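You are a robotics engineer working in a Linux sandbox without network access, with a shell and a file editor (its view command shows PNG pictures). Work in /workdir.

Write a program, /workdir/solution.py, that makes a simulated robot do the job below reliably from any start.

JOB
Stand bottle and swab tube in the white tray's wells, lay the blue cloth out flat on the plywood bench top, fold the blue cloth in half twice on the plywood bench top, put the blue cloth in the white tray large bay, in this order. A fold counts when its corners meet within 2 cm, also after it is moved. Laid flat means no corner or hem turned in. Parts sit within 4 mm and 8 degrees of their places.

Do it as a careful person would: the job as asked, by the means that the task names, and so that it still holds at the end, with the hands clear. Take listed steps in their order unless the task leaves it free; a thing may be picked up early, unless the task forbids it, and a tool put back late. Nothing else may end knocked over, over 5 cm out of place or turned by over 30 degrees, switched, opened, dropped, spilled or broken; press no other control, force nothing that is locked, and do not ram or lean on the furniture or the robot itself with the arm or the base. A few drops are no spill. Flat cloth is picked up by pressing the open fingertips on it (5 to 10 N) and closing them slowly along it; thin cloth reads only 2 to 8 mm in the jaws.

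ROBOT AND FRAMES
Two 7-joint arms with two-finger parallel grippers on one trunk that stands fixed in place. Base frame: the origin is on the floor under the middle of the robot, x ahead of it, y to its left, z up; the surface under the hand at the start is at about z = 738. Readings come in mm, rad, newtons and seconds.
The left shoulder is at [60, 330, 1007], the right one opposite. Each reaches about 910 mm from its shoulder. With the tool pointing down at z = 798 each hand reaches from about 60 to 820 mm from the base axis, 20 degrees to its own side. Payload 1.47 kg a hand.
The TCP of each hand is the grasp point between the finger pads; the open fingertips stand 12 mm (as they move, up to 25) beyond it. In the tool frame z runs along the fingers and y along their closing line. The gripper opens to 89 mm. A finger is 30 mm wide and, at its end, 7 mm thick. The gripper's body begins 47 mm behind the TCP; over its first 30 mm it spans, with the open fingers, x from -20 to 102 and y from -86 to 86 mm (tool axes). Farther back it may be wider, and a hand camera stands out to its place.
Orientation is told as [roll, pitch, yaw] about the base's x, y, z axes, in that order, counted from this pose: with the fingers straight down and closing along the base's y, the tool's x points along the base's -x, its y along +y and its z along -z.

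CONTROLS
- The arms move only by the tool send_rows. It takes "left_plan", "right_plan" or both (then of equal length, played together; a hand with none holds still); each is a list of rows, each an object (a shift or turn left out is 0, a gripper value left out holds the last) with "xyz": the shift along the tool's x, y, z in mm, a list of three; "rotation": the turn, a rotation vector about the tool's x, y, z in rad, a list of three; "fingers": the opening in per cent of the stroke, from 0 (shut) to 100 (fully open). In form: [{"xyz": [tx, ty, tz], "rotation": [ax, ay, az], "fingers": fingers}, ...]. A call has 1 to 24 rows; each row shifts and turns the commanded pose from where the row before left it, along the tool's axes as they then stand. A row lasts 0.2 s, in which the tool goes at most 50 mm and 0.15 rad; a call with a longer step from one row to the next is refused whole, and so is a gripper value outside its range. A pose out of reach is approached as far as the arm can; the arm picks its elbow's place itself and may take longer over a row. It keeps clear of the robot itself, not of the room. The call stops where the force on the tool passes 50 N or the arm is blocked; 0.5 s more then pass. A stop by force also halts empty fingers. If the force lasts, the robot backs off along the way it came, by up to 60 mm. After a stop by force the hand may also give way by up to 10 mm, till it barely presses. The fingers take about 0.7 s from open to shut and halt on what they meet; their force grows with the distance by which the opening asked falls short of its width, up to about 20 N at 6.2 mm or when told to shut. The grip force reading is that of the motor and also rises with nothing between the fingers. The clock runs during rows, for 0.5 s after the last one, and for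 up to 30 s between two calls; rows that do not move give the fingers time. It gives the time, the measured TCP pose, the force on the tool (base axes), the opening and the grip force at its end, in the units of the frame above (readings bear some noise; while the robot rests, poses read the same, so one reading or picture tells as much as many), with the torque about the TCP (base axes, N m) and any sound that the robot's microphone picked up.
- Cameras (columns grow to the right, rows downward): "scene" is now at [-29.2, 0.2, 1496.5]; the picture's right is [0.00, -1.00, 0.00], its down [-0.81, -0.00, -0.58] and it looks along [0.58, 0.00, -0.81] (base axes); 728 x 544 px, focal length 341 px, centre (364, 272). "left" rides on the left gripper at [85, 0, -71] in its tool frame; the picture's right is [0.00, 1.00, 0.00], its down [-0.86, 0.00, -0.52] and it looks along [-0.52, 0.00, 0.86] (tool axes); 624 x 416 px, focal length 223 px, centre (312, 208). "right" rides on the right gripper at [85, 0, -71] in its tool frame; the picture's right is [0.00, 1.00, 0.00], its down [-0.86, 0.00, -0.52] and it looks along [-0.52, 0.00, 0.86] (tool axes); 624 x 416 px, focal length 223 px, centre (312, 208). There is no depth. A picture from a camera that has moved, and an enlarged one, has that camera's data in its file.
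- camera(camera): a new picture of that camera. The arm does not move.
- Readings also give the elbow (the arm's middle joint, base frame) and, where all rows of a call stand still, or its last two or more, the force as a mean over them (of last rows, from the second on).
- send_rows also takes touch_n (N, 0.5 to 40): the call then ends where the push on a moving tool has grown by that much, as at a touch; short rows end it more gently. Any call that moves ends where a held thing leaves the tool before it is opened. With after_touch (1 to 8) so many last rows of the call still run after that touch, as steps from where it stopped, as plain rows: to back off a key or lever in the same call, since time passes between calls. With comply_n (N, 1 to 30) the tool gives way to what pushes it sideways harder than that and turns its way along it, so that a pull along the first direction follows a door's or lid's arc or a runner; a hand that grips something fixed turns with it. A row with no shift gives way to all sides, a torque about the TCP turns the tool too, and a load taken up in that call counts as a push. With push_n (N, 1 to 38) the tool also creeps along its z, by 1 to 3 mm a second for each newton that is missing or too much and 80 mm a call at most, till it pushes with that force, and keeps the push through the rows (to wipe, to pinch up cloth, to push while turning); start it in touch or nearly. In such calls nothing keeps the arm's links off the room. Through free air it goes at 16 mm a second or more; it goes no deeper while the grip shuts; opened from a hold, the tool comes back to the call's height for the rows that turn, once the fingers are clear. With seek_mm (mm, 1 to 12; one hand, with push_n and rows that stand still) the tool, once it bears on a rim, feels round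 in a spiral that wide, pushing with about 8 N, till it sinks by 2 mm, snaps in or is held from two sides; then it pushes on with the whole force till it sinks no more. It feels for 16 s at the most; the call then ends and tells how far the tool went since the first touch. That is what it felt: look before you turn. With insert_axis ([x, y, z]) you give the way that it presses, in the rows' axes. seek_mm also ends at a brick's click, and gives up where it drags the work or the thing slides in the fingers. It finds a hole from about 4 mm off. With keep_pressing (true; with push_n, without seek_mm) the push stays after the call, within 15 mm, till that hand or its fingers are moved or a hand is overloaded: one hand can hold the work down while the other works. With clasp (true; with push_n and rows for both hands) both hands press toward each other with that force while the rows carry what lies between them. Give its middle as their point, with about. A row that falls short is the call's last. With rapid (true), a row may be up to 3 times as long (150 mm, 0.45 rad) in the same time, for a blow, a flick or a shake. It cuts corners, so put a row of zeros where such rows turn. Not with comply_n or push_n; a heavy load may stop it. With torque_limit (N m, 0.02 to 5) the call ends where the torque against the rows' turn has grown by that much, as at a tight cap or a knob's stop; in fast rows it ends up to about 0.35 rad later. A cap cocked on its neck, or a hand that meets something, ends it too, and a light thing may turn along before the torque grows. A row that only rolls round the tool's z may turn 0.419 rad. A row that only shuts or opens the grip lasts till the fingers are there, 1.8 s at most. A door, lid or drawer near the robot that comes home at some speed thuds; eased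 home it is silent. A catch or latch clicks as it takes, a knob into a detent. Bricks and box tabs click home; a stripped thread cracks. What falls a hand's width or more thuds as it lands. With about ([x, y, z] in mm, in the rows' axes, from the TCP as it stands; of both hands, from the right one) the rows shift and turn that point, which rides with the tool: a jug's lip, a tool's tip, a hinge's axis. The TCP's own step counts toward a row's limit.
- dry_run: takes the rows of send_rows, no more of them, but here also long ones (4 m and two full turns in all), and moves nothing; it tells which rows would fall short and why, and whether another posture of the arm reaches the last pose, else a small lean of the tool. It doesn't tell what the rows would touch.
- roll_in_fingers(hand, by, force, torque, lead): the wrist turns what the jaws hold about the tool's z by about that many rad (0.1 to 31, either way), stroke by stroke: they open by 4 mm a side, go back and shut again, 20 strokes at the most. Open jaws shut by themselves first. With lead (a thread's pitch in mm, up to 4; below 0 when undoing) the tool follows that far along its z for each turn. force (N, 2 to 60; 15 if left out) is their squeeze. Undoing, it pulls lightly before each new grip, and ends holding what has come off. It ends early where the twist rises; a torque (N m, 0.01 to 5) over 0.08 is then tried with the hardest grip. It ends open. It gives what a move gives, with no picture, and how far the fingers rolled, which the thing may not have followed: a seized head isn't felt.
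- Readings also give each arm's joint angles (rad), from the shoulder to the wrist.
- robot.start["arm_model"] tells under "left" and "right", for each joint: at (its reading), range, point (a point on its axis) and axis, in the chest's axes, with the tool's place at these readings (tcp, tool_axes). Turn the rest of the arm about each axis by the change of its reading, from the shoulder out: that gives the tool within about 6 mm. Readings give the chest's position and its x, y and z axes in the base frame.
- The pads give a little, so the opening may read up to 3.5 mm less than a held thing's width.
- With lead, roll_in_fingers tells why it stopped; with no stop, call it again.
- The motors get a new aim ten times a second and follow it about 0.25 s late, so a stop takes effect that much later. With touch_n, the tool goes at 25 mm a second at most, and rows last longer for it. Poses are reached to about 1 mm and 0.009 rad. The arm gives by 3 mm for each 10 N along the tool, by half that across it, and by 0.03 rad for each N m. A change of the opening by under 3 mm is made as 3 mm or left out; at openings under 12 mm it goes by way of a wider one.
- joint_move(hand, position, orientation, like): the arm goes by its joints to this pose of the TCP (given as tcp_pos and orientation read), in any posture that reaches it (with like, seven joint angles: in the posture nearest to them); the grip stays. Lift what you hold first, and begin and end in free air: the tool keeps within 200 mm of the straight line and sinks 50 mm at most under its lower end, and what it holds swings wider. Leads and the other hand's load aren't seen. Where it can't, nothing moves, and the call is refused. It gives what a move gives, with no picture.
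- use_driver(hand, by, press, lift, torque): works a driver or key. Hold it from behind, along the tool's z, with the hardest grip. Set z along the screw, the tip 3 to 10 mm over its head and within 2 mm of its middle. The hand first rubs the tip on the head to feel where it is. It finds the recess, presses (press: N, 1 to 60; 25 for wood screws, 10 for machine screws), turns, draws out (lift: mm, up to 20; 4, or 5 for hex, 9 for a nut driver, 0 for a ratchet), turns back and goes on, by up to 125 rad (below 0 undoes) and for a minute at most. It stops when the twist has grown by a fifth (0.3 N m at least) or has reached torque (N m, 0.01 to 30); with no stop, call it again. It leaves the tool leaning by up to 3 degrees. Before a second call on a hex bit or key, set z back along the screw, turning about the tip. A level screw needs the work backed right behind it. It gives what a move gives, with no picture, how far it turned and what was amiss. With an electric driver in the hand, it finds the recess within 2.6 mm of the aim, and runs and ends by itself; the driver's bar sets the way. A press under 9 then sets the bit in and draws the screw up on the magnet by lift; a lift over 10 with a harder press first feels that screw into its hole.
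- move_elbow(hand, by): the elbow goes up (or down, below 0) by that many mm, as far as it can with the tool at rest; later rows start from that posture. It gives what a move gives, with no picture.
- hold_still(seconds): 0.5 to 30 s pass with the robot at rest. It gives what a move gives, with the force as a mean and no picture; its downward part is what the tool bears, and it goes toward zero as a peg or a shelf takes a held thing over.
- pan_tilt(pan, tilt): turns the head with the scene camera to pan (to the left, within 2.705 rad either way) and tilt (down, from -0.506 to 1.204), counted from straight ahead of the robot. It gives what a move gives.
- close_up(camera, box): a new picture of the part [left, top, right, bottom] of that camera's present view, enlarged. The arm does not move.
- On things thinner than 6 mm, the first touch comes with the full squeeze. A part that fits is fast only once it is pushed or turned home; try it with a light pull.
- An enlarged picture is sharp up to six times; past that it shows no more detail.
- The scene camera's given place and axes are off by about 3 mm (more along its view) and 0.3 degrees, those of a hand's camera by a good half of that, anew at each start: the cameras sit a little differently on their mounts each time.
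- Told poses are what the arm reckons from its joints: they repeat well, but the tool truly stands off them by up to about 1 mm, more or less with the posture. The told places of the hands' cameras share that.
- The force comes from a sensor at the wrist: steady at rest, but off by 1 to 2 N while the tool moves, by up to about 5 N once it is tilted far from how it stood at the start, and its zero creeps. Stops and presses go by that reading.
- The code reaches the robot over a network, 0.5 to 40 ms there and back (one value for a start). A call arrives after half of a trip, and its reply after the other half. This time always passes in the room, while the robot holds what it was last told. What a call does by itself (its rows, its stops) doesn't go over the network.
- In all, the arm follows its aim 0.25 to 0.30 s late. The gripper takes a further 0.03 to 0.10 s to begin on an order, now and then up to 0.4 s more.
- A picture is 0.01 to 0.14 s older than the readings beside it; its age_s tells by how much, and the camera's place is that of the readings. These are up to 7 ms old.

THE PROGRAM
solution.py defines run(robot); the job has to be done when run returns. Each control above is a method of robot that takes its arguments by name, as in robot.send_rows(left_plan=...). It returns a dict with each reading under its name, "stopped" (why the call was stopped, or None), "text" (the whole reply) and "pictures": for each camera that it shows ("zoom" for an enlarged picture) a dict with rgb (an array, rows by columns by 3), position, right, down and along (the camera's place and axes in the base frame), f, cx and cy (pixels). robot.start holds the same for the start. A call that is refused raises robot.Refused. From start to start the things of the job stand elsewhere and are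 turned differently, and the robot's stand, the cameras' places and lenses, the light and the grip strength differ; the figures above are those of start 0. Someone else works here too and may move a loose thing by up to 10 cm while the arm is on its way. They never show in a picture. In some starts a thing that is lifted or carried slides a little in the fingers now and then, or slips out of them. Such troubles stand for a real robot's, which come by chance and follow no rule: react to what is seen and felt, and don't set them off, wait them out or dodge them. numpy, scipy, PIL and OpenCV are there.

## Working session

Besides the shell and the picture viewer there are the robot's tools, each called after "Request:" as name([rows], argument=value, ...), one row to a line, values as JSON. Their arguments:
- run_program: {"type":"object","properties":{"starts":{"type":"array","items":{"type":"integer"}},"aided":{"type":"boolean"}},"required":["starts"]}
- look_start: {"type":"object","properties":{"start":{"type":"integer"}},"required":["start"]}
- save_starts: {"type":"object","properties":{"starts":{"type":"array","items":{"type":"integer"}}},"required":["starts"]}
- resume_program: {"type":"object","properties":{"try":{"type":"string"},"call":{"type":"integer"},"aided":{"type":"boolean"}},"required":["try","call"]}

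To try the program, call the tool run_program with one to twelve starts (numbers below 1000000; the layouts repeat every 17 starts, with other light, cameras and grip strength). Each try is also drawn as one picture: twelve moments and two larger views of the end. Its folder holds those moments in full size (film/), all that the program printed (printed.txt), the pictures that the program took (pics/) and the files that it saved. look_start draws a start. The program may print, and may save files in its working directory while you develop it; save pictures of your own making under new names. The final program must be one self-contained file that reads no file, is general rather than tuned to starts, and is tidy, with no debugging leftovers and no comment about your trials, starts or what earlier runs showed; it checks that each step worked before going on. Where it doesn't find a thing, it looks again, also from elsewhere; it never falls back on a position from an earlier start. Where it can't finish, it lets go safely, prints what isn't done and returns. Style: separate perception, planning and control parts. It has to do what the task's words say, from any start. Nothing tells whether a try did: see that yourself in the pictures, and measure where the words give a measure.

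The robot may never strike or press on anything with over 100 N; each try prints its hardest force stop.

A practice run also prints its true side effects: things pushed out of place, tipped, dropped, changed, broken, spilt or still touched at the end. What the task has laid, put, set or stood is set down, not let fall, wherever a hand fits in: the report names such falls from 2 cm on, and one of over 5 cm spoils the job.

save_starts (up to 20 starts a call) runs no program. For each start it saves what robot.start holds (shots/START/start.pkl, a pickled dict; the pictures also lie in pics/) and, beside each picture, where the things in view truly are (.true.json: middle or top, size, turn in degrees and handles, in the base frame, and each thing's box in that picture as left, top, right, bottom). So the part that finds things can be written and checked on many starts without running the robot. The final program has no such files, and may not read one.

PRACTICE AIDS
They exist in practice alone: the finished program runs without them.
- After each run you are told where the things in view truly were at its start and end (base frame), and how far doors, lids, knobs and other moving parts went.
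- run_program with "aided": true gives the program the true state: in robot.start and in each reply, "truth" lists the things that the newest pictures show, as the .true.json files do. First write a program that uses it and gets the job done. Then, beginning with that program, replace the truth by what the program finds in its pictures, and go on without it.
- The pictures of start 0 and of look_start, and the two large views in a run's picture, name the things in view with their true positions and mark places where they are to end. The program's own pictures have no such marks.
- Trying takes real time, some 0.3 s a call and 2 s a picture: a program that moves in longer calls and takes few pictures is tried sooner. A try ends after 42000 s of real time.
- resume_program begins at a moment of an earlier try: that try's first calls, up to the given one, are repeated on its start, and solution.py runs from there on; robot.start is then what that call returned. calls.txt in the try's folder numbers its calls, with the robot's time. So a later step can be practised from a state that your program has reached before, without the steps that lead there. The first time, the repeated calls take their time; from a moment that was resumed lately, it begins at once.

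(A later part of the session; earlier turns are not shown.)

```bash
cd /workdir && cat src/a_geometry.py src/c_see_cloth.py src/z_dev.py; cat dev/mk.sh dev/par.py dev/x5.py dev/x11.py dev/x12.py
```

```text
"""Stands a bottle and a swab tube in a tray's wells, then spreads, folds and stows a cloth.

Parts: geometry, perception, planning, control, and the job that strings them together.
Lengths are in mm, angles in rad, places in the robot's base frame.
"""
import itertools
from collections import namedtuple

import cv2
import numpy as np
from scipy.ndimage import gaussian_filter1d, maximum_filter1d
from scipy.optimize import minimize
from scipy.spatial.transform import Rotation

# ======================================================================================
# Geometry
# ======================================================================================

UP = np.array([0.0, 0.0, 1.0])
AHEAD = np.array([1.0, 0.0, 0.0])
SIDE = {'left': 1, 'right': -1}
TOOL_AT_ZERO = np.diag([-1.0, 1.0, -1.0])
STROKE = 89.0
FINGER_HALF_WIDTH = 15.0

Pose = namedtuple('Pose', 'p R')


class Failure(Exception):
    """A step that cannot be done."""


class Slip(Exception):
    """A carried thing has left its hold."""


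def norm(v):
    return float(np.linalg.norm(v))


def unit(v):
    return np.asarray(v, float) / max(norm(v), 1e-9)


def level(v):
    """The horizontal unit vector along v."""
    return unit([v[0], v[1], 0.0])


def left_of(v):
    return np.array([-v[1], v[0], 0.0])


def heading(angle):
    return np.array([np.cos(angle), np.sin(angle), 0.0])


def bearing(v):
    return float(np.arctan2(v[1], v[0]))


def wrap(angle):
    return (angle + np.pi) % (2 * np.pi) - np.pi


def at_height(p, z):
    return np.array([p[0], p[1], z], float)


def apart(a, b):
    """The horizontal distance between two points."""
    return float(np.hypot(a[0] - b[0], a[1] - b[1]))


def turn(vector):
    return cv2.Rodrigues(np.asarray(vector, float))[0]


def turn_vector(R):
    return Rotation.from_matrix(R).as_rotvec()


def tool_axes(along, camera_side):
    """Tool axes with the fingers pointing `along` and the camera toward `camera_side`."""
    z = unit(along)
    x = unit(camera_side - z * (camera_side @ z))
    return np.column_stack([x, np.cross(z, x), z])


def shifted(pose, shift):
    return Pose(pose.p + shift, pose.R)


def between(a, b, count):
    """`count` evenly spaced poses from after a up to b."""
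    vector = turn_vector(a.R.T @ b.R)
    return [Pose(a.p + (b.p - a.p) * s, a.R @ turn(vector * s)) for s in np.arange(1, count + 1) / count]


def steps_between(a, b, step, angle):
    return max(1, int(np.ceil(max(norm(b.p - a.p) / step, norm(turn_vector(a.R.T @ b.R)) / angle))))


def fingertip(opening):
    """How far the fingertips stand beyond the TCP at an opening."""
    return float(np.interp(opening, [0, 20, 40, 62, 89], [25.3, 26.0, 24.7, 21.2, 12.8]))


def finger_depth(R, opening):
    """How far the lowest edge of the fingers lies under the TCP."""
    return -R[2, 2] * fingertip(opening) + FINGER_HALF_WIDTH * abs(R[2, 0])



CLOTH_SIDE = 332.0
OUTLINE_STEP = 2.0

# A corner of the cloth's outline. Its two edges (counter-clockwise one first) are unit vectors
# away from it, with the lengths over which they run straight. A bold one is sharp and stands far out.
Corner = namedtuple('Corner', 'point index angle edges runs boldness')


def fit_line(points):
    """A point on the best line through these points, and its direction from the first to the last."""
    middle = points.mean(axis=0)
    direction = np.linalg.svd(points - middle, full_matrices=False)[2][0]
    return middle, direction * np.sign(direction @ (points[-1] - points[0]))


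def crossing(first, second):
    """Where two level lines meet."""
    normal = left_of(second[1])
    slope = first[1] @ normal
    return first[0] + first[1] * ((second[0] - first[0]) @ normal) / (slope if abs(slope) > 1e-3 else 1e-3)


class Cloth:
    """The cloth's outline as seen from above, counter-clockwise in even steps, with its corners."""

    def __init__(self, points):
        points = gaussian_filter1d(points, 1.0, axis=0, mode='wrap')
        signed_area = cv2.contourArea(points[:, :2].astype(np.float32), True)
        loop = np.vstack([points, points[:1]])[::1 if signed_area > 0 else -1]
        walked = np.r_[0, np.cumsum(np.linalg.norm(np.diff(loop, axis=0), axis=1))]
        marks = np.arange(0, walked[-1], OUTLINE_STEP)
        self.outline = np.column_stack([np.interp(marks, walked, column) for column in loop.T])
        self.area = abs(signed_area)
        self.middle = self.outline.mean(axis=0)
        self.corners = self.find_corners()

    def stretch(self, index, start, end):
        """The outline from `start` to `end` mm after one of its points."""
        count = int(abs(end - start) / OUTLINE_STEP) + 1
        return self.outline[np.round(index + np.linspace(start, end, count) / OUTLINE_STEP).astype(int) % len(self.outline)]

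    def bends(self, arm):
        """How far the outline turns left at each point, measured over `arm` mm each way."""
        count = int(arm / OUTLINE_STEP)
        after = np.roll(self.outline, -count, axis=0) - self.outline
        before = np.roll(after, count, axis=0)
        return np.arctan2(np.cross(before, after)[:, 2], np.sum(before * after, axis=1))

    def find_corners(self):
        bends, kinks = self.bends(16), np.abs(self.bends(10)) > 0.36
        boldness = 1.55 * self.bends(70) + 1.3 * self.bends(8)
        corners = []
        for index in np.flatnonzero((bends > 0.5) & (bends == maximum_filter1d(bends, 17, mode='wrap'))):
            runs, lines = [], []
            for way in (1, -1):
                steps = np.arange(8, 260)
                kinked = np.r_[kinks[(index + way * steps[:-1]) % len(kinks)], True]
                runs.append(steps[kinked.argmax()] * OUTLINE_STEP + 4)
                lines.append(fit_line(self.stretch(index, way * 7, way * np.clip(runs[-1] - 4, 22, 50))))
            tip, point = crossing(*lines), self.outline[index]
            bluntness = np.linalg.norm(self.stretch(index, -10, 10) - tip, axis=1).min()
            angle = float(np.arccos(np.clip(lines[0][1] @ lines[1][1], -1, 1)))
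            corners.append(Corner(tip if bluntness < 6 else point, index, angle, (lines[0][1], lines[1][1]), runs, boldness[index]))
        return corners

    def nearest(self, point):
        return self.outline[np.argmin(np.linalg.norm(self.outline - point, axis=1))]


class Sheet:
    """A four-sided figure, given by its sides' lines counter-clockwise; side i runs from corner i to the next."""

    def __init__(self, lines):
        self.lines = lines
        self.corners = np.array([crossing(lines[i - 1], lines[i]) for i in range(4)])
        self.middles = (self.corners + np.roll(self.corners, -1, axis=0)) / 2
        self.lengths = np.linalg.norm(np.roll(self.corners, -1, axis=0) - self.corners, axis=1)
        self.outward = np.array([-left_of(along) for _, along in lines])
        self.middle = self.corners.mean(axis=0)
        self.diagonals = np.linalg.norm(self.corners[:2] - self.corners[2:], axis=1)

    def side_toward(self, direction):
        return int(np.argmax(self.outward @ direction))


def fit_sheet(cloth):
    """The four-sided figure that follows the cloth's outline best."""
    box = cv2.boxPoints(cv2.minAreaRect(cloth.outline[:, :2].astype(np.float32)))
    box = [at_height(p, cloth.middle[2]) for p in box[::1 if cv2.contourArea(box, True) > 0 else -1]]
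    sheet = Sheet([(box[i], level(box[(i + 1) % 4] - box[i])) for i in range(4)])
    side = np.argmax([(cloth.outline - middle) @ outward for middle, outward in zip(sheet.middles, sheet.outward)], axis=0)
    lines = []
    for i, (_, along) in enumerate(sheet.lines):
        position = (cloth.outline - sheet.middles[i]) @ along
        own = np.flatnonzero((side == i) & (np.abs(position) < 0.42 * sheet.lengths[i]))
        lines.append(fit_line(cloth.outline[own[np.argsort(position[own])]]) if len(own) > 10 else sheet.lines[i])
    return Sheet(lines)


def misfit(cloth, sheet):
    """How far the outline strays from the figure's sides, and how far it stays from its corners."""
    outside = np.max([(cloth.outline - middle) @ outward for middle, outward in zip(sheet.middles, sheet.outward)], axis=0)
    return np.abs(outside).max(), max(apart(cloth.nearest(corner), corner) for corner in sheet.corners)


def refine_sheet(view, sheet, needed):
    """The figure as a hand camera sees it from nearby; None unless the needed sides are where they were."""
    blue, across = view.evidence('blue'), np.arange(-22, 22.1, 0.5)
    lines = list(sheet.lines)
    for i, (_, along) in enumerate(sheet.lines):
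        points = sheet.middles[i] + np.linspace(-0.46, 0.46, 60)[:, None] * sheet.lengths[i] * along
        profiles = view.sample(blue, points[:, None] + across[:, None] * sheet.outward[i])
        clear = ((profiles[:, :6].min(axis=1) > 0.5) & (profiles[:, -6:].max(axis=1) < -0.5) & ((profiles == 0).sum(axis=1) < 2)
                 & (np.linalg.norm((points - view.position)[:, :2], axis=1) < 260))
        if clear.sum() >= 6:
            offsets = across[0] + 0.5 * (profiles[clear] > 0).sum(axis=1)
            lines[i] = sheet.middles[i] + sheet.outward[i] * np.median(offsets), along
        elif i in needed:
            return None
    return Sheet(lines)


def find_cloth(view, level_z, allowed):
    """The largest patch of blue wherever allowed(point) holds; None if there is none."""
    plan = Plan((120, -700), (1000, 700), level_z, 1.25)
    mask = (view.sample(view.evidence('blue'), plan.points) > 0).astype(np.uint8)
    for outline in blobs(cv2.morphologyEx(mask, cv2.MORPH_OPEN, disc(3)), 5000):
        if allowed(plan.place(outline).mean(axis=0)):
            return Cloth(plan.place(outline))
    return None


def has_moved(view, cloth):
    """Whether blue shows outside the cloth's known outline; the hands may hide part of it."""
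    plan = Plan(cloth.outline.min(axis=0) - 100, cloth.outline.max(axis=0) + 100, cloth.middle[2], 3.0)
    outside = cv2.dilate(plan.fill(cloth.outline), disc(5)) == 0
    return np.sum(outside & (view.sample(view.evidence('blue'), plan.points) > 0.8)) * plan.cell ** 2 > 500


def cloth_shift(view, cloth, point):
    """How far the cloth round a point lies from where its known outline has it; None if it is not there."""
    search, half = 24, 62
    wide = Plan(point - half - search, point + half + search, cloth.middle[2], 1.0)
    seen = view.sample(view.evidence('blue'), wide.points)
    expected = 2 * wide.fill(cloth.outline).astype(np.float32) - 1
    inner = seen[search:-search, search:-search]
    agreement = cv2.matchTemplate(expected, inner, cv2.TM_CCORR)[::-1, ::-1] / max(np.abs(inner).sum(), 3000)
    shifts = Plan((-search, -search), (search, search), 0, 1.0).points
    best = np.unravel_index(np.argmax(agreement - 0.0012 * np.linalg.norm(shifts, axis=2)), agreement.shape)
    return shifts[best] if agreement[best] > 0.8 and np.abs(shifts[best]).max() < search else None


def bluntness(view, sheet, index):
    """How far the cloth stays from one of the figure's corners, seen from nearby."""
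    seen = refine_sheet(view, sheet, ((index - 1) % 4, index))
    if seen is None:
        return np.inf
    corner = seen.corners[index]
    plan = Plan(corner - 50, corner + 50, corner[2], 1.0)
    blue = cv2.morphologyEx((view.sample(view.evidence('blue'), plan.points) > 0).astype(np.uint8), cv2.MORPH_OPEN, disc(3))
    return float(np.linalg.norm(plan.points - corner, axis=2)[blue > 0].min(initial=50))

# ---------------- dev harness
import pickle, time, traceback
np.set_printoptions(precision=1, suppress=True, linewidth=170)
class Spy:
    """Wraps the robot: saves pictures with the truth and logs calls."""
    def __init__(s, robot):
        s.r = robot; s.Refused = robot.Refused; s.k = 0; s.t0 = time.time(); s.truth = robot.start.get('truth'); s.calls = 0
        s.start = dict(robot.start); s.verbose = True; s.tag = ''
        if 'left_tcp_pos' not in s.start: s.start.update(robot.hold_still(seconds=0.5))
        if len(s.start.get('pictures') or {}) < 3: s.start['pictures'] = {c: robot.camera(camera=c)['pictures'][c] for c in ('scene', 'left', 'right')}
        s.start.setdefault('arm_model', MODEL0); s.start.setdefault('chest position', [0, 0, 1006.8])
        s.last = s.start; s.log = open('log.txt', 'w')
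    def thing(s, key):
        for t in s.truth or []:
            if key in t['name']: return t
    def say(s, *a):
        print('[%.0f]' % s.last.get('time', 0), *a, end=' '); print('   >>', *a, file=s.log, flush=True)
    def __getattr__(s, name):
        f = getattr(s.r, name)
        def call(**kw):
            t = time.time(); r = f(**kw); s.calls += 1
            if name in ('camera', 'close_up'):
                cam = kw['camera']; pic = r['pictures'][cam if name == 'camera' else 'zoom']; s.k += 1
                d = dict(pic); d['rgb'] = cv2.imencode('.png', pic['rgb'][:, :, ::-1])[1]
                d['truth'] = s.truth = r.get('truth'); d['state'] = {k: v for k, v in s.last.items() if k not in ('pictures', 'text', 'truth', 'arm_model')}
                d['table'] = getattr(getattr(s, 'body', None), 'table', None)
                pickle.dump(d, open('snap%03d_%s%s.pkl' % (s.k, cam, s.tag), 'wb'))
                print(s.calls, name, cam, 'snap', s.k, 'wall %.1f' % (time.time() - t), file=s.log, flush=True)
            elif 'left_tcp_pos' in r:
                s.last = r
                hands = [h for h in SIDE if h + '_plan' in kw or kw.get('hand') == h]
                print(s.calls, name, 't=%.1f wall %.1f' % (r['time'], time.time() - t), {k: (len(v) if k.endswith('plan') else v) for k, v in kw.items() if k not in ('like', 'orientation', 'position')}, (r['stopped'] or '')[:120], file=s.log)
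                for h in hands: print('      ', h, r[h + '_tcp_pos'], 'F', r[h + '_wrist_force'], 'o', r[h + '_opening'], r[h + '_grasp_force'], 'q', np.round(r[h + '_joint angles'], 1).tolist(), file=s.log)
                for l in r['text'].split('\n'):
                    if any(w in l for w in ('short', 'sound', 'thud', 'left the', 'slid', 'slip')) and 'none' not in l.lower(): print('       !', l[:260], file=s.log)
                s.log.flush()
            return r
        return call


def start_dev(robot):
    global note, log, record, hung, state, aimed, gaps, balance, smoothed, SPY
    spy = SPY = Spy(robot); note = spy.say
    def log(*a): print('   >>', *a, file=spy.log, flush=True)
    def own(): return np.array(spy.thing('cloth')['own_corners'])
    def record(cloth, name, score, hands):
        pts = [sh.pinch.point for sh in hands.shares.values()]; t = spy.thing('cloth')
        near = ['%d:%.0f' % (np.argmin(d), d.min()) for d in [np.linalg.norm((own() - p)[:, :2], axis=1) for p in pts]] if t and cloth else ''
        log('#%d' % spy.k, t and t['lies_open'], name, '%.2f' % score, ''.join(h[0] for h in hands.shares), *near, 'dir %.0f' % np.degrees(bearing(hands.lay.direction)))
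        print({'hang': 'sp'[len(pts) - 1], 'draw': 'D'}.get(name, name), end=' ')
        pickle.dump({'name': name if name != 'hang' else ('single', 'pair')[len(pts) - 1], 'score': score, 'pinches': [tuple(sh.pinch)[:2] for sh in hands.shares.values()], 'lay': tuple(hands.lay)}, open('act%03d.pkl' % spy.k, 'wb'))
    def state(cloth):
        t = spy.thing('cloth'); sh = fit_sheet(cloth)
        log('state A %.2f' % (cloth.area / CLOTH_SIDE ** 2), sh.lengths, np.array(misfit(cloth, sh)), t and t['own_corners'])
        print('%.0f' % (100 * (t['lies_open'] if t else cloth.area / CLOTH_SIDE ** 2)), end=' ')
    spy.layer = np.arange(4) * 0.01
    def aimed(hands):
        if spy.thing('cloth'):
            spy.layer = np.where((own() - hands.start) @ hands.lead < 0, round(spy.layer.max()) + 1 + spy.layer, round(spy.layer.max()) - spy.layer); log('layers', spy.layer)
        if spy.thing('cloth'): print('aim', *['%.0f' % ((sh.pinch.point - own().mean(axis=0)) @ hands.lead) for sh in hands.shares.values()], 'o', *[hands.body.opening(h) for h in hands.shares], end=' ')
        before = spy.thing('cloth') and own()
        spy.tag = '_pinched'; [hands.eyes.look(h) for h in hands.shares]; hands.eyes.look('scene', hands.start + CIRCLE * 220); spy.tag = ''
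        if spy.thing('cloth'): print('in', *['%.0f' % v for v in ((own() - before) @ hands.lead)[np.argsort(spy.layer)]], end=' ')
    def gaps(n, lead):
        o = own(); pairs = sorted(itertools.combinations(range(4), 2), key=lambda p: apart(o[p[0]], o[p[1]]))
        if n == 0:
            print('z%.0f,%.0f,%.0f,%.0f' % tuple(o[:, 2] - spy.body.table), 'diag %.0f %.0f' % (norm(o[0] - o[2]), norm(o[1] - o[3])), end=' ')
        elif n == 1:
            d = [o[max(p, key=lambda i: spy.layer[i])] - o[min(p, key=lambda i: spy.layer[i])] for p in pairs[:2]]
            print('G1', *['(%.0f %.0f %.0f)' % (-v @ lead, v @ left_of(lead), v[2]) for v in d], end=' ')
        else:
            i, j = pairs[-1]; q = o[np.argsort(spy.layer)]; q = q - q[0]
            print('G%d=%.0f' % (n, apart(o[i], o[j])), *['(%.0f %.0f %.0f)' % (-v @ lead, v @ left_of(lead), v[2]) for v in q[1:]], end=' ')
    def balance(hands, force):
        if not P.get('balance'): return
        b = hands.body; t0 = {h: np.array(b.readings[h + '_wrist_torque']) for h in hands.shares}; f0 = {h: b.force(h) for h in hands.shares}
        hands.bear_down(force)
        log('balance', [(h, (b.pose(h).R.T @ (np.array(b.readings[h + '_wrist_torque']) - t0[h]) * 1000).round().tolist(), (b.pose(h).R.T @ (b.force(h) - f0[h])).round(1).tolist(), round(f0[h][2], 1)) for h in hands.shares])
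    def smoothed(seen, pull):
        print('S(%.0f %.0f p%.0f)' % (*seen, pull), end=' '); log('smoothed', seen, pull, spy.thing('cloth') and own().tolist())
    def hung(hands):
        h = next(iter(hands.shares)); mid = np.mean([hands.body.pose(h).p for h in hands.shares], axis=0)
        spy.tag = '_hung'; hands.eyes.look('scene', cube(mid - UP * 100, 130)); hands.eyes.look(h); spy.tag = ''
    place = Workplace(spy); spy.body = place.body
    return spy, place

LAYOUTS = [[565.0, -233.0], [597.0, -334.0], [579.0, -156.0], [484.0, -222.0], [552.0, -158.0], [567.0, -228.0], [656.0, -151.0], [622.0, -159.0], [583.0, -224.0], [539.0, -197.0], [591.0, -226.0], [588.0, -188.0], [579.0, -142.0], [639.0, -135.0], [559.0, -216.0], [518.0, -154.0], [558.0, -215.0]]
def layout_of(robot):
    c = [t for t in robot.start["truth"] if "cloth" in t["name"]][0]["centre"][:2]
    return int(np.argmin(np.linalg.norm(np.array(LAYOUTS) - c, axis=1)))


def resume_dev(robot):
    spy, place = start_dev(robot)
    place.eyes.look('scene'); place.body.table = spy.thing('bench')['top'][2]
    place.overview(); place.find_bench()
    return spy, place


def peek(place, hand, point, sides, height=45, half=45):
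    for a in sides:
        pose = Pose(point - heading(a) * 35 + UP * (height + 25), tool_axes(-UP, heading(a)))
        place.body.prepare(hand, [pose]); place.body.move(hand, shifted(pose, UP * 60), pose, opening=80, settle=1)
        place.eyes.look(hand, point + CIRCLE * half + UP * 10)
cd /workdir; cat src/[a-y]_*.py dev/model0.py src/z_dev.py dev/par.py dev/$1.py > solution.py; python -m py_compile solution.py; date
P.update(opening=44, moves=16, open1=44, bias1=4, force1=7, open2=46, force2=7, inset2=25, inset2s=20, bias2=2, open3=42, inner3=30, force3=7, high3=55, skim=5, pull=1.3, balance=1, bend=35, radius=100)
def finish(spy, place, task, sheet):
    ahead = place.bench.ahead; gaps(0, None)
    task.fold_across(sheet); sheet = fit_sheet(task.locate()); gaps(1, ahead)
    task.fold_again(sheet); cloth = task.locate(); gaps(2, left_of(ahead))
    task.stow(fit_sheet(cloth)); task.locate(); gaps(3, left_of(ahead))
def run(robot):
    spy, place = start_dev(robot)
    try:
        n = layout_of(robot)
        place.survey()
        ok = [ItemTask(place, kind).run() for kind in (BOTTLE, TUBE)]
        if not all(ok): print('items', ok)
        task = ClothTask(place)
        finish(spy, place, task, task.spread())
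    except Failure as e: print(e)
    except Exception:
        print(traceback.format_exc()[-500:])
def run(robot):
    spy, place = resume_dev(robot); task = ClothTask(place); ahead = place.bench.ahead
    spy.layer = np.array([0.0, 0.01, 1.02, 1.03]); P.update(force2=14, force3=12)
    sheet = fit_sheet(task.locate()); gaps(1, ahead)
    task.fold_again(sheet); cloth = task.locate(); gaps(2, left_of(ahead))
    task.stow(fit_sheet(cloth)); task.locate(); gaps(3, left_of(ahead))
import copy
def run(robot):
    spy, place = resume_dev(robot); task = ClothTask(place); ahead = place.bench.ahead; left = left_of(ahead); body = place.body
    spy.layer = np.array([0.0, 0.01, 1.02, 1.03]); P['balance'] = 0
    sheet = fit_sheet(task.locate()); side = sheet.side_toward(-ahead); opening = 46; force = 8; gaps(1, ahead)
    p = [midline_pinch(sheet, s, i, left, opening) for s, i in ((side, 32), ((side + 2) % 4, 20))]
    both = ClothHands(place, Carry({'left': Share(p[0], 1, 1), 'right': Share(p[1], -1, 1)}, Lay((p[0].point + p[1].point) / 2, left, 0))); near = 'left'
    both.approach(); both.aim_at_sheet(sheet)
    def only(h): c = copy.copy(both); c.shares = {h: both.shares[h]}; return c
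    def look():
        t = body.pose(near); place.eyes.look(near, cube(t.p + t.R[:, 2] * 20, 30)); print(body.opening(near), end=' ')
    body.follow({h: [shifted(pinch_pose(body.arms[h], s, both.span), UP * 30)] for h, s in both.shares.items()})
    only('right').pinch(force, 3.5); hands = only('left'); spy.tag = '_t'; print('far', body.opening('right'), end=' ')
    for k in range(4):
        body.grip(['left'], opening); hands.press(force); look()
        hands.slide_fingers(opening, 12, force, 3.5); look()
        body.send({hand: [{'xyz': [0, 0, -0.25 * force]}, {'xyz': [0, 0, -0.01]}, {'fingers': 0}] for hand in hands.shares}); print(body.opening(near), end=' ')
        both.rise(20); look(); both.rise(-20); hands.slide_fingers(4, opening + 4, force, 6); hands.rise(25); spy.tag = ''; place.eyes.look('left'); spy.tag = '_t'; gaps(1, ahead); print('|', end=' ')
```

```bash
cd /workdir && cat src/b_perception.py
```

```text
# ======================================================================================
# Perception
# ======================================================================================

# What the things look like, at their nominal size. An item is a stack of bands
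# (from, to, radius at both ends, colour), foot first.
Kind = namedtuple('Kind', 'name colour length radius bands well_side well_radius side_grip top_grip')
BOTTLE = Kind('bottle', 'orange', 119.0, 18.2,
              ((0, 29, 18, 18, 'orange'), (29, 73, 18.2, 18.2, 'white'), (73, 83, 18, 18, 'orange'),
               (83, 93, 18, 10.5, 'orange'), (93, 119, 10, 10, 'white')), 1, 21.8, 70.0, 84.0)
TUBE = Kind('swab tube', 'green', 80.0, 12.5,
            ((0, 24.5, 12, 12, 'green'), (24.5, 63.5, 12.5, 12.5, 'white'), (63.5, 67.5, 12, 12, 'green'),
             (67.5, 80, 12.9, 12.9, 'white')), -1, 17.0, 53.0, 63.0)
TRAY_LENGTH, TRAY_WIDTH, TRAY_HEIGHT, TRAY_FLOOR = 300.0, 222.0, 29.0, 4.0
WELL_AHEAD, WELL_ASIDE, WELL_TOP, WELL_WALL, BAY_BEHIND = 110.0, 51.0, 24.0, 2.8, 37.0
NOMINAL_TABLE = 738.0

Item = namedtuple('Item', 'foot axis scale score')
CIRCLE = np.array([heading(a) for a in np.linspace(0, 2 * np.pi, 24, endpoint=False)])


class Tray(namedtuple('Tray', 'centre ahead scale')):
    """The tray; `ahead` points from its large bay toward its wells."""

    def place(self, ahead, aside):
        return self.centre + self.scale * (ahead * self.ahead + aside * left_of(self.ahead))

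    def well(self, kind):
        return self.place(WELL_AHEAD, WELL_ASIDE * kind.well_side)

    def bay(self):
        return self.place(-BAY_BEHIND, 0)

    def outline(self):
        return np.array([self.place(a * (TRAY_LENGTH / 2 - 12) + 12 * c[0], b * (TRAY_WIDTH / 2 - 12) + 12 * c[1])
                         for a, b in itertools.product((-1, 1), repeat=2) for c in CIRCLE[::2]])

    def distance(self, p):
        """How far a point lies outside the tray, seen from above; below zero inside."""
        d = np.asarray(p) - self.centre
        out = np.abs([d @ self.ahead, d @ left_of(self.ahead)]) - self.scale * np.array([TRAY_LENGTH, TRAY_WIDTH]) / 2
        return norm(np.maximum(out, 0)) + min(out.max(), 0)


class Bench(namedtuple('Bench', 'corner ahead')):
    """The plywood top, by its front right corner and the direction away from its front edge."""

    def place(self, ahead, left):
        return self.corner + ahead * self.ahead + left * left_of(self.ahead)

    def coordinates(self, p):
        d = np.asarray(p) - self.corner
        return d @ self.ahead, d @ left_of(self.ahead)


def ramp(value, width):
    return np.clip(value / width, -1, 1)


class View:
    """A picture with its camera, and how much each pixel speaks for (+1) or against (-1) a colour."""

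    def __init__(self, picture, correction=(0, 0, 0)):
        self.position = np.array(picture['position'], float) + correction
        self.axes = np.array([picture['right'], picture['down'], picture['along']], float)
        self.focal = float(picture['f'])
        self.centre = np.array([picture['cx'], picture['cy']]) - 0.5
        self.rgb = cv2.GaussianBlur(np.asarray(picture['rgb'], np.float32), (0, 0), 0.8)
        self.size = np.array(self.rgb.shape[1::-1])
        log = np.log(self.rgb + 8)
        self.red, self.blue = log[..., 0] - log[..., 1], log[..., 2] - log[..., 1]
        self.light = log.max(axis=2)
        self.hidden = np.zeros(self.light.shape, bool)
        self.sample_wood(np.s_[:, :])

    def hide_gripper(self, tool):
        """Leaves the hand's own black fingers and white body out of all evidence."""
        body, fingers = np.zeros((2,) + self.light.shape, np.uint8)
        def box(front, half, ends):
            return self.project(tool.p + np.array(list(itertools.product((-20, front), (-half, half), ends))) @ tool.R.T)
        paint(body, box(24, 90, (-90, -44)), 1)
        paint(fingers, box(19, 90, (-50, 30)), 1)
        black = (self.light < self.wood[2] - 0.55) & (np.abs(self.red - 0.1) < 0.27) & (self.blue < 0.12)
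        self.hidden = cv2.dilate(body | (fingers & black), disc(3)) > 0
        self.sample_wood(np.s_[:, :])

    def sample_wood(self, region):
        """Takes the plywood's colour in a region as the reference for all other colours."""
        red, blue, light = self.red[region], self.blue[region], self.light[region]
        warm = (red - blue > 0.25) & (red > -0.05) & (light > np.log(70)) & ~self.hidden[region]
        if warm.sum() > 0.05 * warm.size > 0:
            self.wood = [float(np.median(channel[warm])) for channel in (red, blue, light)]
        elif not hasattr(self, 'wood'):
            self.wood = [0.2, -0.4, 5.0]

    def evidence(self, colour, region=np.s_[:, :]):
        red, blue, light = self.red[region], self.blue[region], self.light[region]
        wood_red, wood_blue, wood_light = self.wood
        if colour == 'blue':
            value = np.minimum(ramp(blue - red - 0.2, 0.15), ramp(blue - 0.08, 0.08))
        elif colour == 'orange':
            value = ramp(red - wood_red + 0.35 * np.maximum(wood_blue - blue, 0) - 0.17, 0.08)
        elif colour == 'green':
            in_the_open = np.minimum(ramp(wood_red - red - 0.36, 0.12), ramp(-0.05 - blue, 0.08))
            lit_by_wood = np.minimum(ramp(wood_red - red - 0.2, 0.08), ramp(wood_blue + 0.08 - blue, 0.08))
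            value = np.maximum(in_the_open, lit_by_wood)
        elif colour == 'white':
            warmth = wood_red - wood_blue
            value = np.minimum.reduce([ramp(0.68 * warmth - (red - blue), 0.12 * warmth), ramp(red + 0.16, 0.06),
                                       ramp(0.16 - blue, 0.08), ramp(light - wood_light + 0.8, 0.2)])
        elif colour == 'dark':
            value = ramp(wood_light - light - 0.75, 0.25)
        else:
            value = np.minimum.reduce([ramp(0.2 - np.abs(red - wood_red), 0.05),
                                       ramp(0.35 - np.abs(blue - wood_blue), 0.1), ramp(light - wood_light + 0.6, 0.1)])
        return np.where(self.hidden[region], 0, value).astype(np.float32)

    def project(self, points):
        d = (np.asarray(points) - self.position) @ self.axes.T
        return self.centre + self.focal * d[..., :2] / np.maximum(d[..., 2:], 1)

    def ground(self, pixels, z):
        """Where the rays through these pixels meet the level z."""
        d = (np.asarray(pixels, float) - self.centre) / self.focal
        rays = d @ self.axes[:2] + self.axes[2]
        return self.position + rays * (z - self.position[2]) / np.minimum(rays[..., 2:], -1e-3)

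    def region(self, points):
        """The part of the picture that holds these points, as slices."""
        pixels = self.project(points)
        low = np.clip(np.floor(pixels.min(axis=0)), 0, self.size - 2).astype(int)
        high = np.clip(np.ceil(pixels.max(axis=0)), low + 2, self.size).astype(int)
        return np.s_[low[1]:high[1], low[0]:high[0]]

    def sample(self, image, points):
        """An image's values where a two-dimensional array of points is seen; zero out of view."""
        return cv2.remap(image, self.project(points).astype(np.float32), None, cv2.INTER_LINEAR)


def cube(centre, half):
    return np.asarray(centre) + half * np.array(list(itertools.product((-1, 1), repeat=3)))


class Plan:
    """A level grid, to see pictures as from above."""

    def __init__(self, low, high, z, cell):
        self.low, self.z, self.cell = np.array(low[:2], float), z, cell
        counts = np.round((np.array(high[:2]) - self.low) / cell).astype(int) + 1
        self.points = self.place(np.stack(np.meshgrid(*map(np.arange, counts)), axis=-1))

    def place(self, cells):
        xy = self.low + self.cell * np.asarray(cells, float)
        return np.concatenate([xy, np.full(xy.shape[:-1] + (1,), self.z)], axis=-1)

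    def fill(self, polygon):
        image = np.zeros(self.points.shape[:2], np.uint8)
        cells = (np.asarray(polygon)[:, :2] - self.low) / self.cell
        cv2.fillPoly(image, [np.round(cells * 16).astype(np.int32)], 1, shift=4)
        return image


def blobs(mask, smallest):
    """The outlines of a mask's blobs, largest first."""
    contours = cv2.findContours(mask.astype(np.uint8), cv2.RETR_EXTERNAL, cv2.CHAIN_APPROX_NONE)[0]
    return [c[:, 0] for c in sorted(contours, key=cv2.contourArea, reverse=True) if cv2.contourArea(c) >= smallest]


def disc(size):
    return cv2.getStructuringElement(cv2.MORPH_ELLIPSE, (size, size))


def paint(image, pixels, value):
    """Fills the convex hull of these pixels."""
    hull = cv2.convexHull(np.round(np.clip(pixels, -2e4, 2e4) * 16).astype(np.int32))
    cv2.fillConvexPoly(image, hull, value, shift=4)


def climb(score, start, steps, rounds=2):
    """The parameters near `start` with the highest score."""
    best = np.array(start, float)
    for count in range(rounds):
        simplex = np.vstack([np.zeros(len(best)), np.eye(len(best))]) * (-0.5) ** count
        result = minimize(lambda x: -score(best + x * steps), simplex[0], method='Nelder-Mead',
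                          options={'initial_simplex': simplex, 'xatol': 0.03, 'fatol': 1e-3, 'maxfev': 130})
        best = best + result.x * steps
    return best, -result.fun


class ItemMatcher:
    """Scores poses of a bottle or tube by how well its bands cover the colours in a picture."""

    def __init__(self, view, kind, near, reach):
        self.view, self.kind = view, kind
        region = view.region(cube(near, reach))
        view.sample_wood(region)
        self.origin = np.array([region[1].start, region[0].start])
        colour, white = view.evidence(kind.colour, region), view.evidence('white', region)
        seen = view.evidence('blue', region) < 0
        self.gain = np.stack([0 * colour, colour * seen, 0.6 * white * seen,
                              -np.maximum(colour, 0), -0.3 * np.maximum(white, 0)]).reshape(5, -1)
        self.labels = np.zeros(colour.shape, np.uint8)

    def draw(self, foot, axis, scale):
        """Labels the bands 1 and 2, and a rim round them 3 and 4."""
        across = unit(np.cross(axis, UP if abs(axis[2]) < 0.7 else AHEAD))
        circle = CIRCLE[:, :2] @ np.array([across, np.cross(axis, across)])
        eye = (self.view.position - foot) @ axis / scale
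        bands = sorted(self.kind.bands, key=lambda band: -max(band[0] - eye, eye - band[1]))
        self.labels[:] = 0
        for grow, offset in ((4, 2), (0, 0)):
            for start, end, first, second, colour in bands:
                points = np.vstack([axis * (start - grow) + circle * (first + grow),
                                    axis * (end + grow) + circle * (second + grow)])
                paint(self.labels, self.view.project(foot + scale * points) - self.origin,
                      offset + (2 if colour == 'white' else 1))
        return self.labels

    def score(self, foot, axis, scale):
        labels = self.draw(foot, axis, scale).ravel()
        covered = np.flatnonzero(labels)
        pixels_per_mm = self.view.focal / max((self.near - self.view.position) @ self.view.axes[2], 40)
        area = 2 * self.kind.radius * self.kind.length * pixels_per_mm ** 2
        return float(self.gain[labels[covered], covered].sum()) / area - 8 * max(abs(scale - 1) - 0.03, 0)

    def fit(self, pose, start, steps, rounds=2):
        """Fits the parameters of pose(*parameters) -> foot, axis, scale; scores by the share that agrees."""
        foot, axis, _ = pose(*start)
        self.near = foot + axis * self.kind.length / 2
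        best, _ = climb(lambda x: self.score(*pose(*x)), start, np.array(steps), rounds)
        labels = self.draw(*pose(*best)).ravel()
        covered = np.flatnonzero(labels)
        possible = np.sum(labels == 1) + 0.6 * np.sum(labels == 2)
        return Item(*pose(*best), float(self.gain[labels[covered], covered].sum()) / max(possible, 50))

    def lying(self, middle, direction, floor, rounds=2):
        def pose(x, y, angle, scale):
            axis = heading(angle)
            return np.array([x, y, floor + self.kind.radius]) - axis * self.kind.length * scale / 2, axis, scale
        return self.fit(pose, [middle[0], middle[1], direction, 1], [5, 5, 0.15, 0.03], rounds)

    def standing(self, foot, scale, rounds=2):
        return self.fit(lambda x, y: (np.array([x, y, foot[2]]), UP, scale), foot[:2], [4, 4], rounds)

    def held(self, item, tool):
        """An item between the pads can only shift and swing in their plane."""
        def pose(across, along, swing):
            rotation = turn(tool.R[:, 1] * swing)
            foot = tool.p + rotation @ (item.foot - tool.p) + tool.R @ [across, 0, along]
            return foot, rotation @ item.axis, item.scale
        return self.fit(pose, [0, 0, 0], [3, 3, 0.08], 3)


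def middle_of(item, kind):
    return item.foot + item.axis * kind.length * item.scale / 2


def is_upright(item):
    return item.axis[2] > 0.7


def find_item(view, kind, table, tray, allowed, scale=1.0):
    """The bottle or tube, lying or standing, wherever allowed(point) holds; None if not seen."""
    view.sample_wood(np.s_[:, :])
    mask = cv2.morphologyEx((view.evidence(kind.colour) > 0).astype(np.uint8), cv2.MORPH_OPEN, disc(3))
    spots = []
    for outline in blobs(mask, 8):
        points = view.ground(outline, table + kind.radius)
        area = cv2.contourArea(points[:, :2].astype(np.float32))
        if 60 < area < 12 * kind.radius * kind.length and allowed(points.mean(axis=0)):
            spots.append((area, outline.mean(axis=0)))
    found = []
    for _, pixel in sorted(spots, key=lambda spot: -spot[0])[:4]:
        spot = view.ground(pixel, table + kind.radius)
        floor = table + (TRAY_FLOOR if tray.distance(spot) < 0 else 0)
        matcher = ItemMatcher(view, kind, spot + UP * 30, kind.length)
        matcher.near = spot
        first_band = kind.bands[0][1] / 2
        angle = max(np.arange(0, 2 * np.pi, 0.3), key=lambda a: matcher.score(spot - heading(a) * first_band, heading(a), 1))
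        found.append(matcher.lying(spot + heading(angle) * (kind.length / 2 - first_band), angle, floor, 1))
        feet = [at_height(view.ground(pixel, floor + height), floor) for height in np.arange(10, kind.length, 9)]
        found.append(matcher.standing(max(feet, key=lambda foot: matcher.score(foot, UP, scale)), scale, 1))
    best = max(found, key=lambda item: item.score, default=None)
    return best if best and best.score > 0.3 else None


def refine_item(view, kind, item):
    """The item's place from a picture that shows it near where it is expected; None if it is not there."""
    middle = middle_of(item, kind)
    matcher = ItemMatcher(view, kind, middle, 0.5 * kind.length + 25)
    if is_upright(item):
        better = matcher.standing(item.foot, item.scale, 3)
    else:
        better = matcher.lying(middle, bearing(item.axis), item.foot[2] - kind.radius, 3)
    return better if better.score > 0.25 and apart(middle_of(better, kind), middle) < 25 else None


def find_tray(view, table):
    """The white tray, by its outline and the dark wells at one end; None if not seen."""
    view.sample_wood(np.s_[:, :])
    plan = Plan((150, -450), (1000, 800), table + TRAY_HEIGHT / 2, 2.0)
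    filled = np.maximum(view.evidence('white'), view.evidence('blue'))
    mask = cv2.morphologyEx((view.sample(view.evidence('white'), plan.points) > 0).astype(np.uint8),
                            cv2.MORPH_CLOSE, disc(5))
    best, best_score = None, 0.6
    for outline in blobs(mask, 3000)[:4]:
        centre, size, degrees = cv2.minAreaRect(outline)
        if not (260 < max(size) * plan.cell < 400 and 180 < min(size) * plan.cell < 300):
            continue
        centre, angle = plan.place(centre), np.radians(degrees) + (np.pi / 2 if size[0] < size[1] else 0)
        region = view.region(cube(centre, 210) * [1, 1, 0] + UP * table)
        view.sample_wood(region)
        gain = np.maximum(view.evidence('white', region), np.minimum(filled[region], 0))
        image = np.zeros(gain.shape, np.uint8)

        def tray_at(x, y, direction, scale):
            return Tray(np.array([x, y, table]), heading(direction), scale)

        def score(parameters):
            outline = tray_at(*parameters).outline()
            image[:] = 0
            paint(image, view.project(np.vstack([outline + UP * 6, outline + UP * TRAY_HEIGHT]))
                  - [region[1].start, region[0].start], 1)
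            return float(gain[image > 0].sum())

        area = max(1.0, cv2.contourArea(cv2.convexHull(view.project(tray_at(*centre[:2], angle, 1).outline()).astype(np.float32))))
        (x, y, angle, scale), value = climb(lambda p: score(p) / area, [*centre[:2], angle, 1], np.array([5, 5, 0.04, 0.03]))
        around = Tray(np.array([x, y, table]), heading(angle), 1.2 * scale).outline()
        on_wood = np.mean(view.sample(view.red - view.blue, around[None]) > 0.2) > 0.5
        if value > best_score and 0.88 < scale < 1.12 and on_wood:
            def darkness(tray):
                rings = [tray.well(kind) + CIRCLE * kind.well_radius * share + UP * 14
                         for kind in (BOTTLE, TUBE) for share in (0.8, 1.0, 1.2)]
                return -view.sample(view.light, np.array(rings)).mean()
            best = max((tray_at(x, y, a, scale) for a in (angle, angle + np.pi)), key=darkness)
            best_score = value
    return best


def find_well(view, kind, guess, scale):
    """The middle of an empty well near a guess, by the edges of its dark ring; None if not there."""
    fine = np.array([heading(a) for a in np.linspace(0, 2 * np.pi, 72, endpoint=False)])
    toward_eye = fine @ level(view.position - guess) > 0
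    outer_z, inner_z = np.where(toward_eye, TRAY_FLOOR, WELL_TOP), np.full(72, WELL_TOP)

    def contrasts(centres, size):
        radius = kind.well_radius * size
        def light(r, z):
            return view.sample(view.light, centres[:, None] + fine * r + UP * z[:, None])
        outer = light(radius + 1.2, outer_z) - light(radius - 1.2, outer_z)
        inner = light(radius - WELL_WALL - 1.2, inner_z) - light(radius - WELL_WALL + 1.2, inner_z)
        return np.clip(np.hstack([outer, inner[:, toward_eye]]), -0.35, 0.35)

    grid = Plan(guess - 16, guess + 16, guess[2], 1.0).points.reshape(-1, 3)
    start = grid[np.argmax(contrasts(grid, scale).mean(axis=1))]
    (x, y, size), _ = climb(lambda p: 10 * contrasts(np.array([[p[0], p[1], guess[2]]]), p[2]).mean(),
                            [*start[:2], scale], np.array([0.7, 0.7, 0.03]))
    centre = np.array([x, y, guess[2]])
    return centre if np.mean(contrasts(centre[None], size) > 0.04) > 0.6 and abs(size - scale) < 0.1 else None


def find_bench(view, table, tray):
    """The plywood top, by its front edge and its right edge; None if not seen."""
    plan = Plan((100, -800), (900, 500), table, 2.0)
    view.sample_wood(view.region(cube(tray.centre, 330) * [1, 1, 0] + UP * table))
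    mask = cv2.morphologyEx((view.sample(view.evidence('wood'), plan.points) > 0).astype(np.uint8), cv2.MORPH_OPEN, disc(3))
    outlines = blobs(cv2.morphologyEx(mask, cv2.MORPH_CLOSE, disc(3)), 20000)
    if not outlines:
        return None
    points = plan.place(outlines[0])

    def best_line(points, normals):
        """The line that most points lie on, among those that have the top on their inner side."""
        options = []
        for normal in normals:
            offsets = points @ normal
            outer = np.sort(offsets[offsets < offsets.min() + 120])
            counts = np.searchsorted(outer, outer + 4) - np.arange(len(outer))
            options.append((counts.max(), outer[counts.argmax()] + 2, normal))
        return max(options, key=lambda option: option[0])

    inner = points[(points[:, 0] > 110) & (points[:, 0] < 890) & (np.abs(points[:, 1] + 150) < 640)]
    count, front, ahead = best_line(inner, [heading(a) for a in np.arange(-0.5, 0.5, 0.004)])
    other_count, right, left = best_line(inner, [left_of(ahead)])
    return Bench(ahead * front + left * right + UP * table, ahead) if min(count, other_count) > 40 else None


FINGERTIP_ROUNDING = 1.75


def fingertip_error(view, tool):
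    """How far the camera truly sits from its told place, judged by the shut fingertips; None if unclear."""
    across, along = np.meshgrid(np.arange(-16, 16.01, 0.1), np.arange(-10, 14.01, 0.1))
    tip = tool.p + tool.R @ [FINGER_HALF_WIDTH, 0, fingertip(0)]
    light = view.sample(view.light, tip + across[..., None] * view.axes[0] + along[..., None] * view.axes[1])
    black = light < (np.percentile(light, 10) + np.percentile(light[:30], 50)) / 2
    rows = np.flatnonzero(black.sum(axis=1) > 60)
    if not len(rows) or not 30 < rows[0] < 170:
        return None
    band = black[rows[0] + 10:rows[0] + 60]
    sideways = np.median([(across[0, row][0] + across[0, row][-1]) / 2 for row in band if row.any()])
    error = -sideways * view.axes[0] - (along[rows[0], 0] - FINGERTIP_ROUNDING) * view.axes[1]
    return error if norm(error) < 7 else None


def free_spot(view, bench, wish, clearance):
    """The point of bare plywood nearest to `wish` that has this much room round it."""
    plan = Plan(wish - 300, wish + 300, bench.corner[2], 4.0)
    view.sample_wood(view.region(plan.points[::20, ::20].reshape(-1, 3)))
    bare = cv2.morphologyEx((view.sample(view.evidence('wood'), plan.points) > 0).astype(np.uint8), cv2.MORPH_CLOSE, disc(3))
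    bare[np.minimum(*bench.coordinates(plan.points)) < 0] = 0
    room = cv2.distanceTransform(bare, cv2.DIST_L2, 5) * plan.cell
    cost = np.linalg.norm(plan.points - wish, axis=2) + 20 * np.maximum(clearance - room, 0)
    return plan.points[np.unravel_index(cost.argmin(), cost.shape)]


def cloth_over(view, point, reach):
    """Whether blue cloth hides most of what lies within reach of a point."""
    rings = np.array([point + CIRCLE * r for r in np.linspace(0, reach, 6)])
    return np.mean(view.sample(view.evidence('blue'), rings) > 0) > 0.5
```

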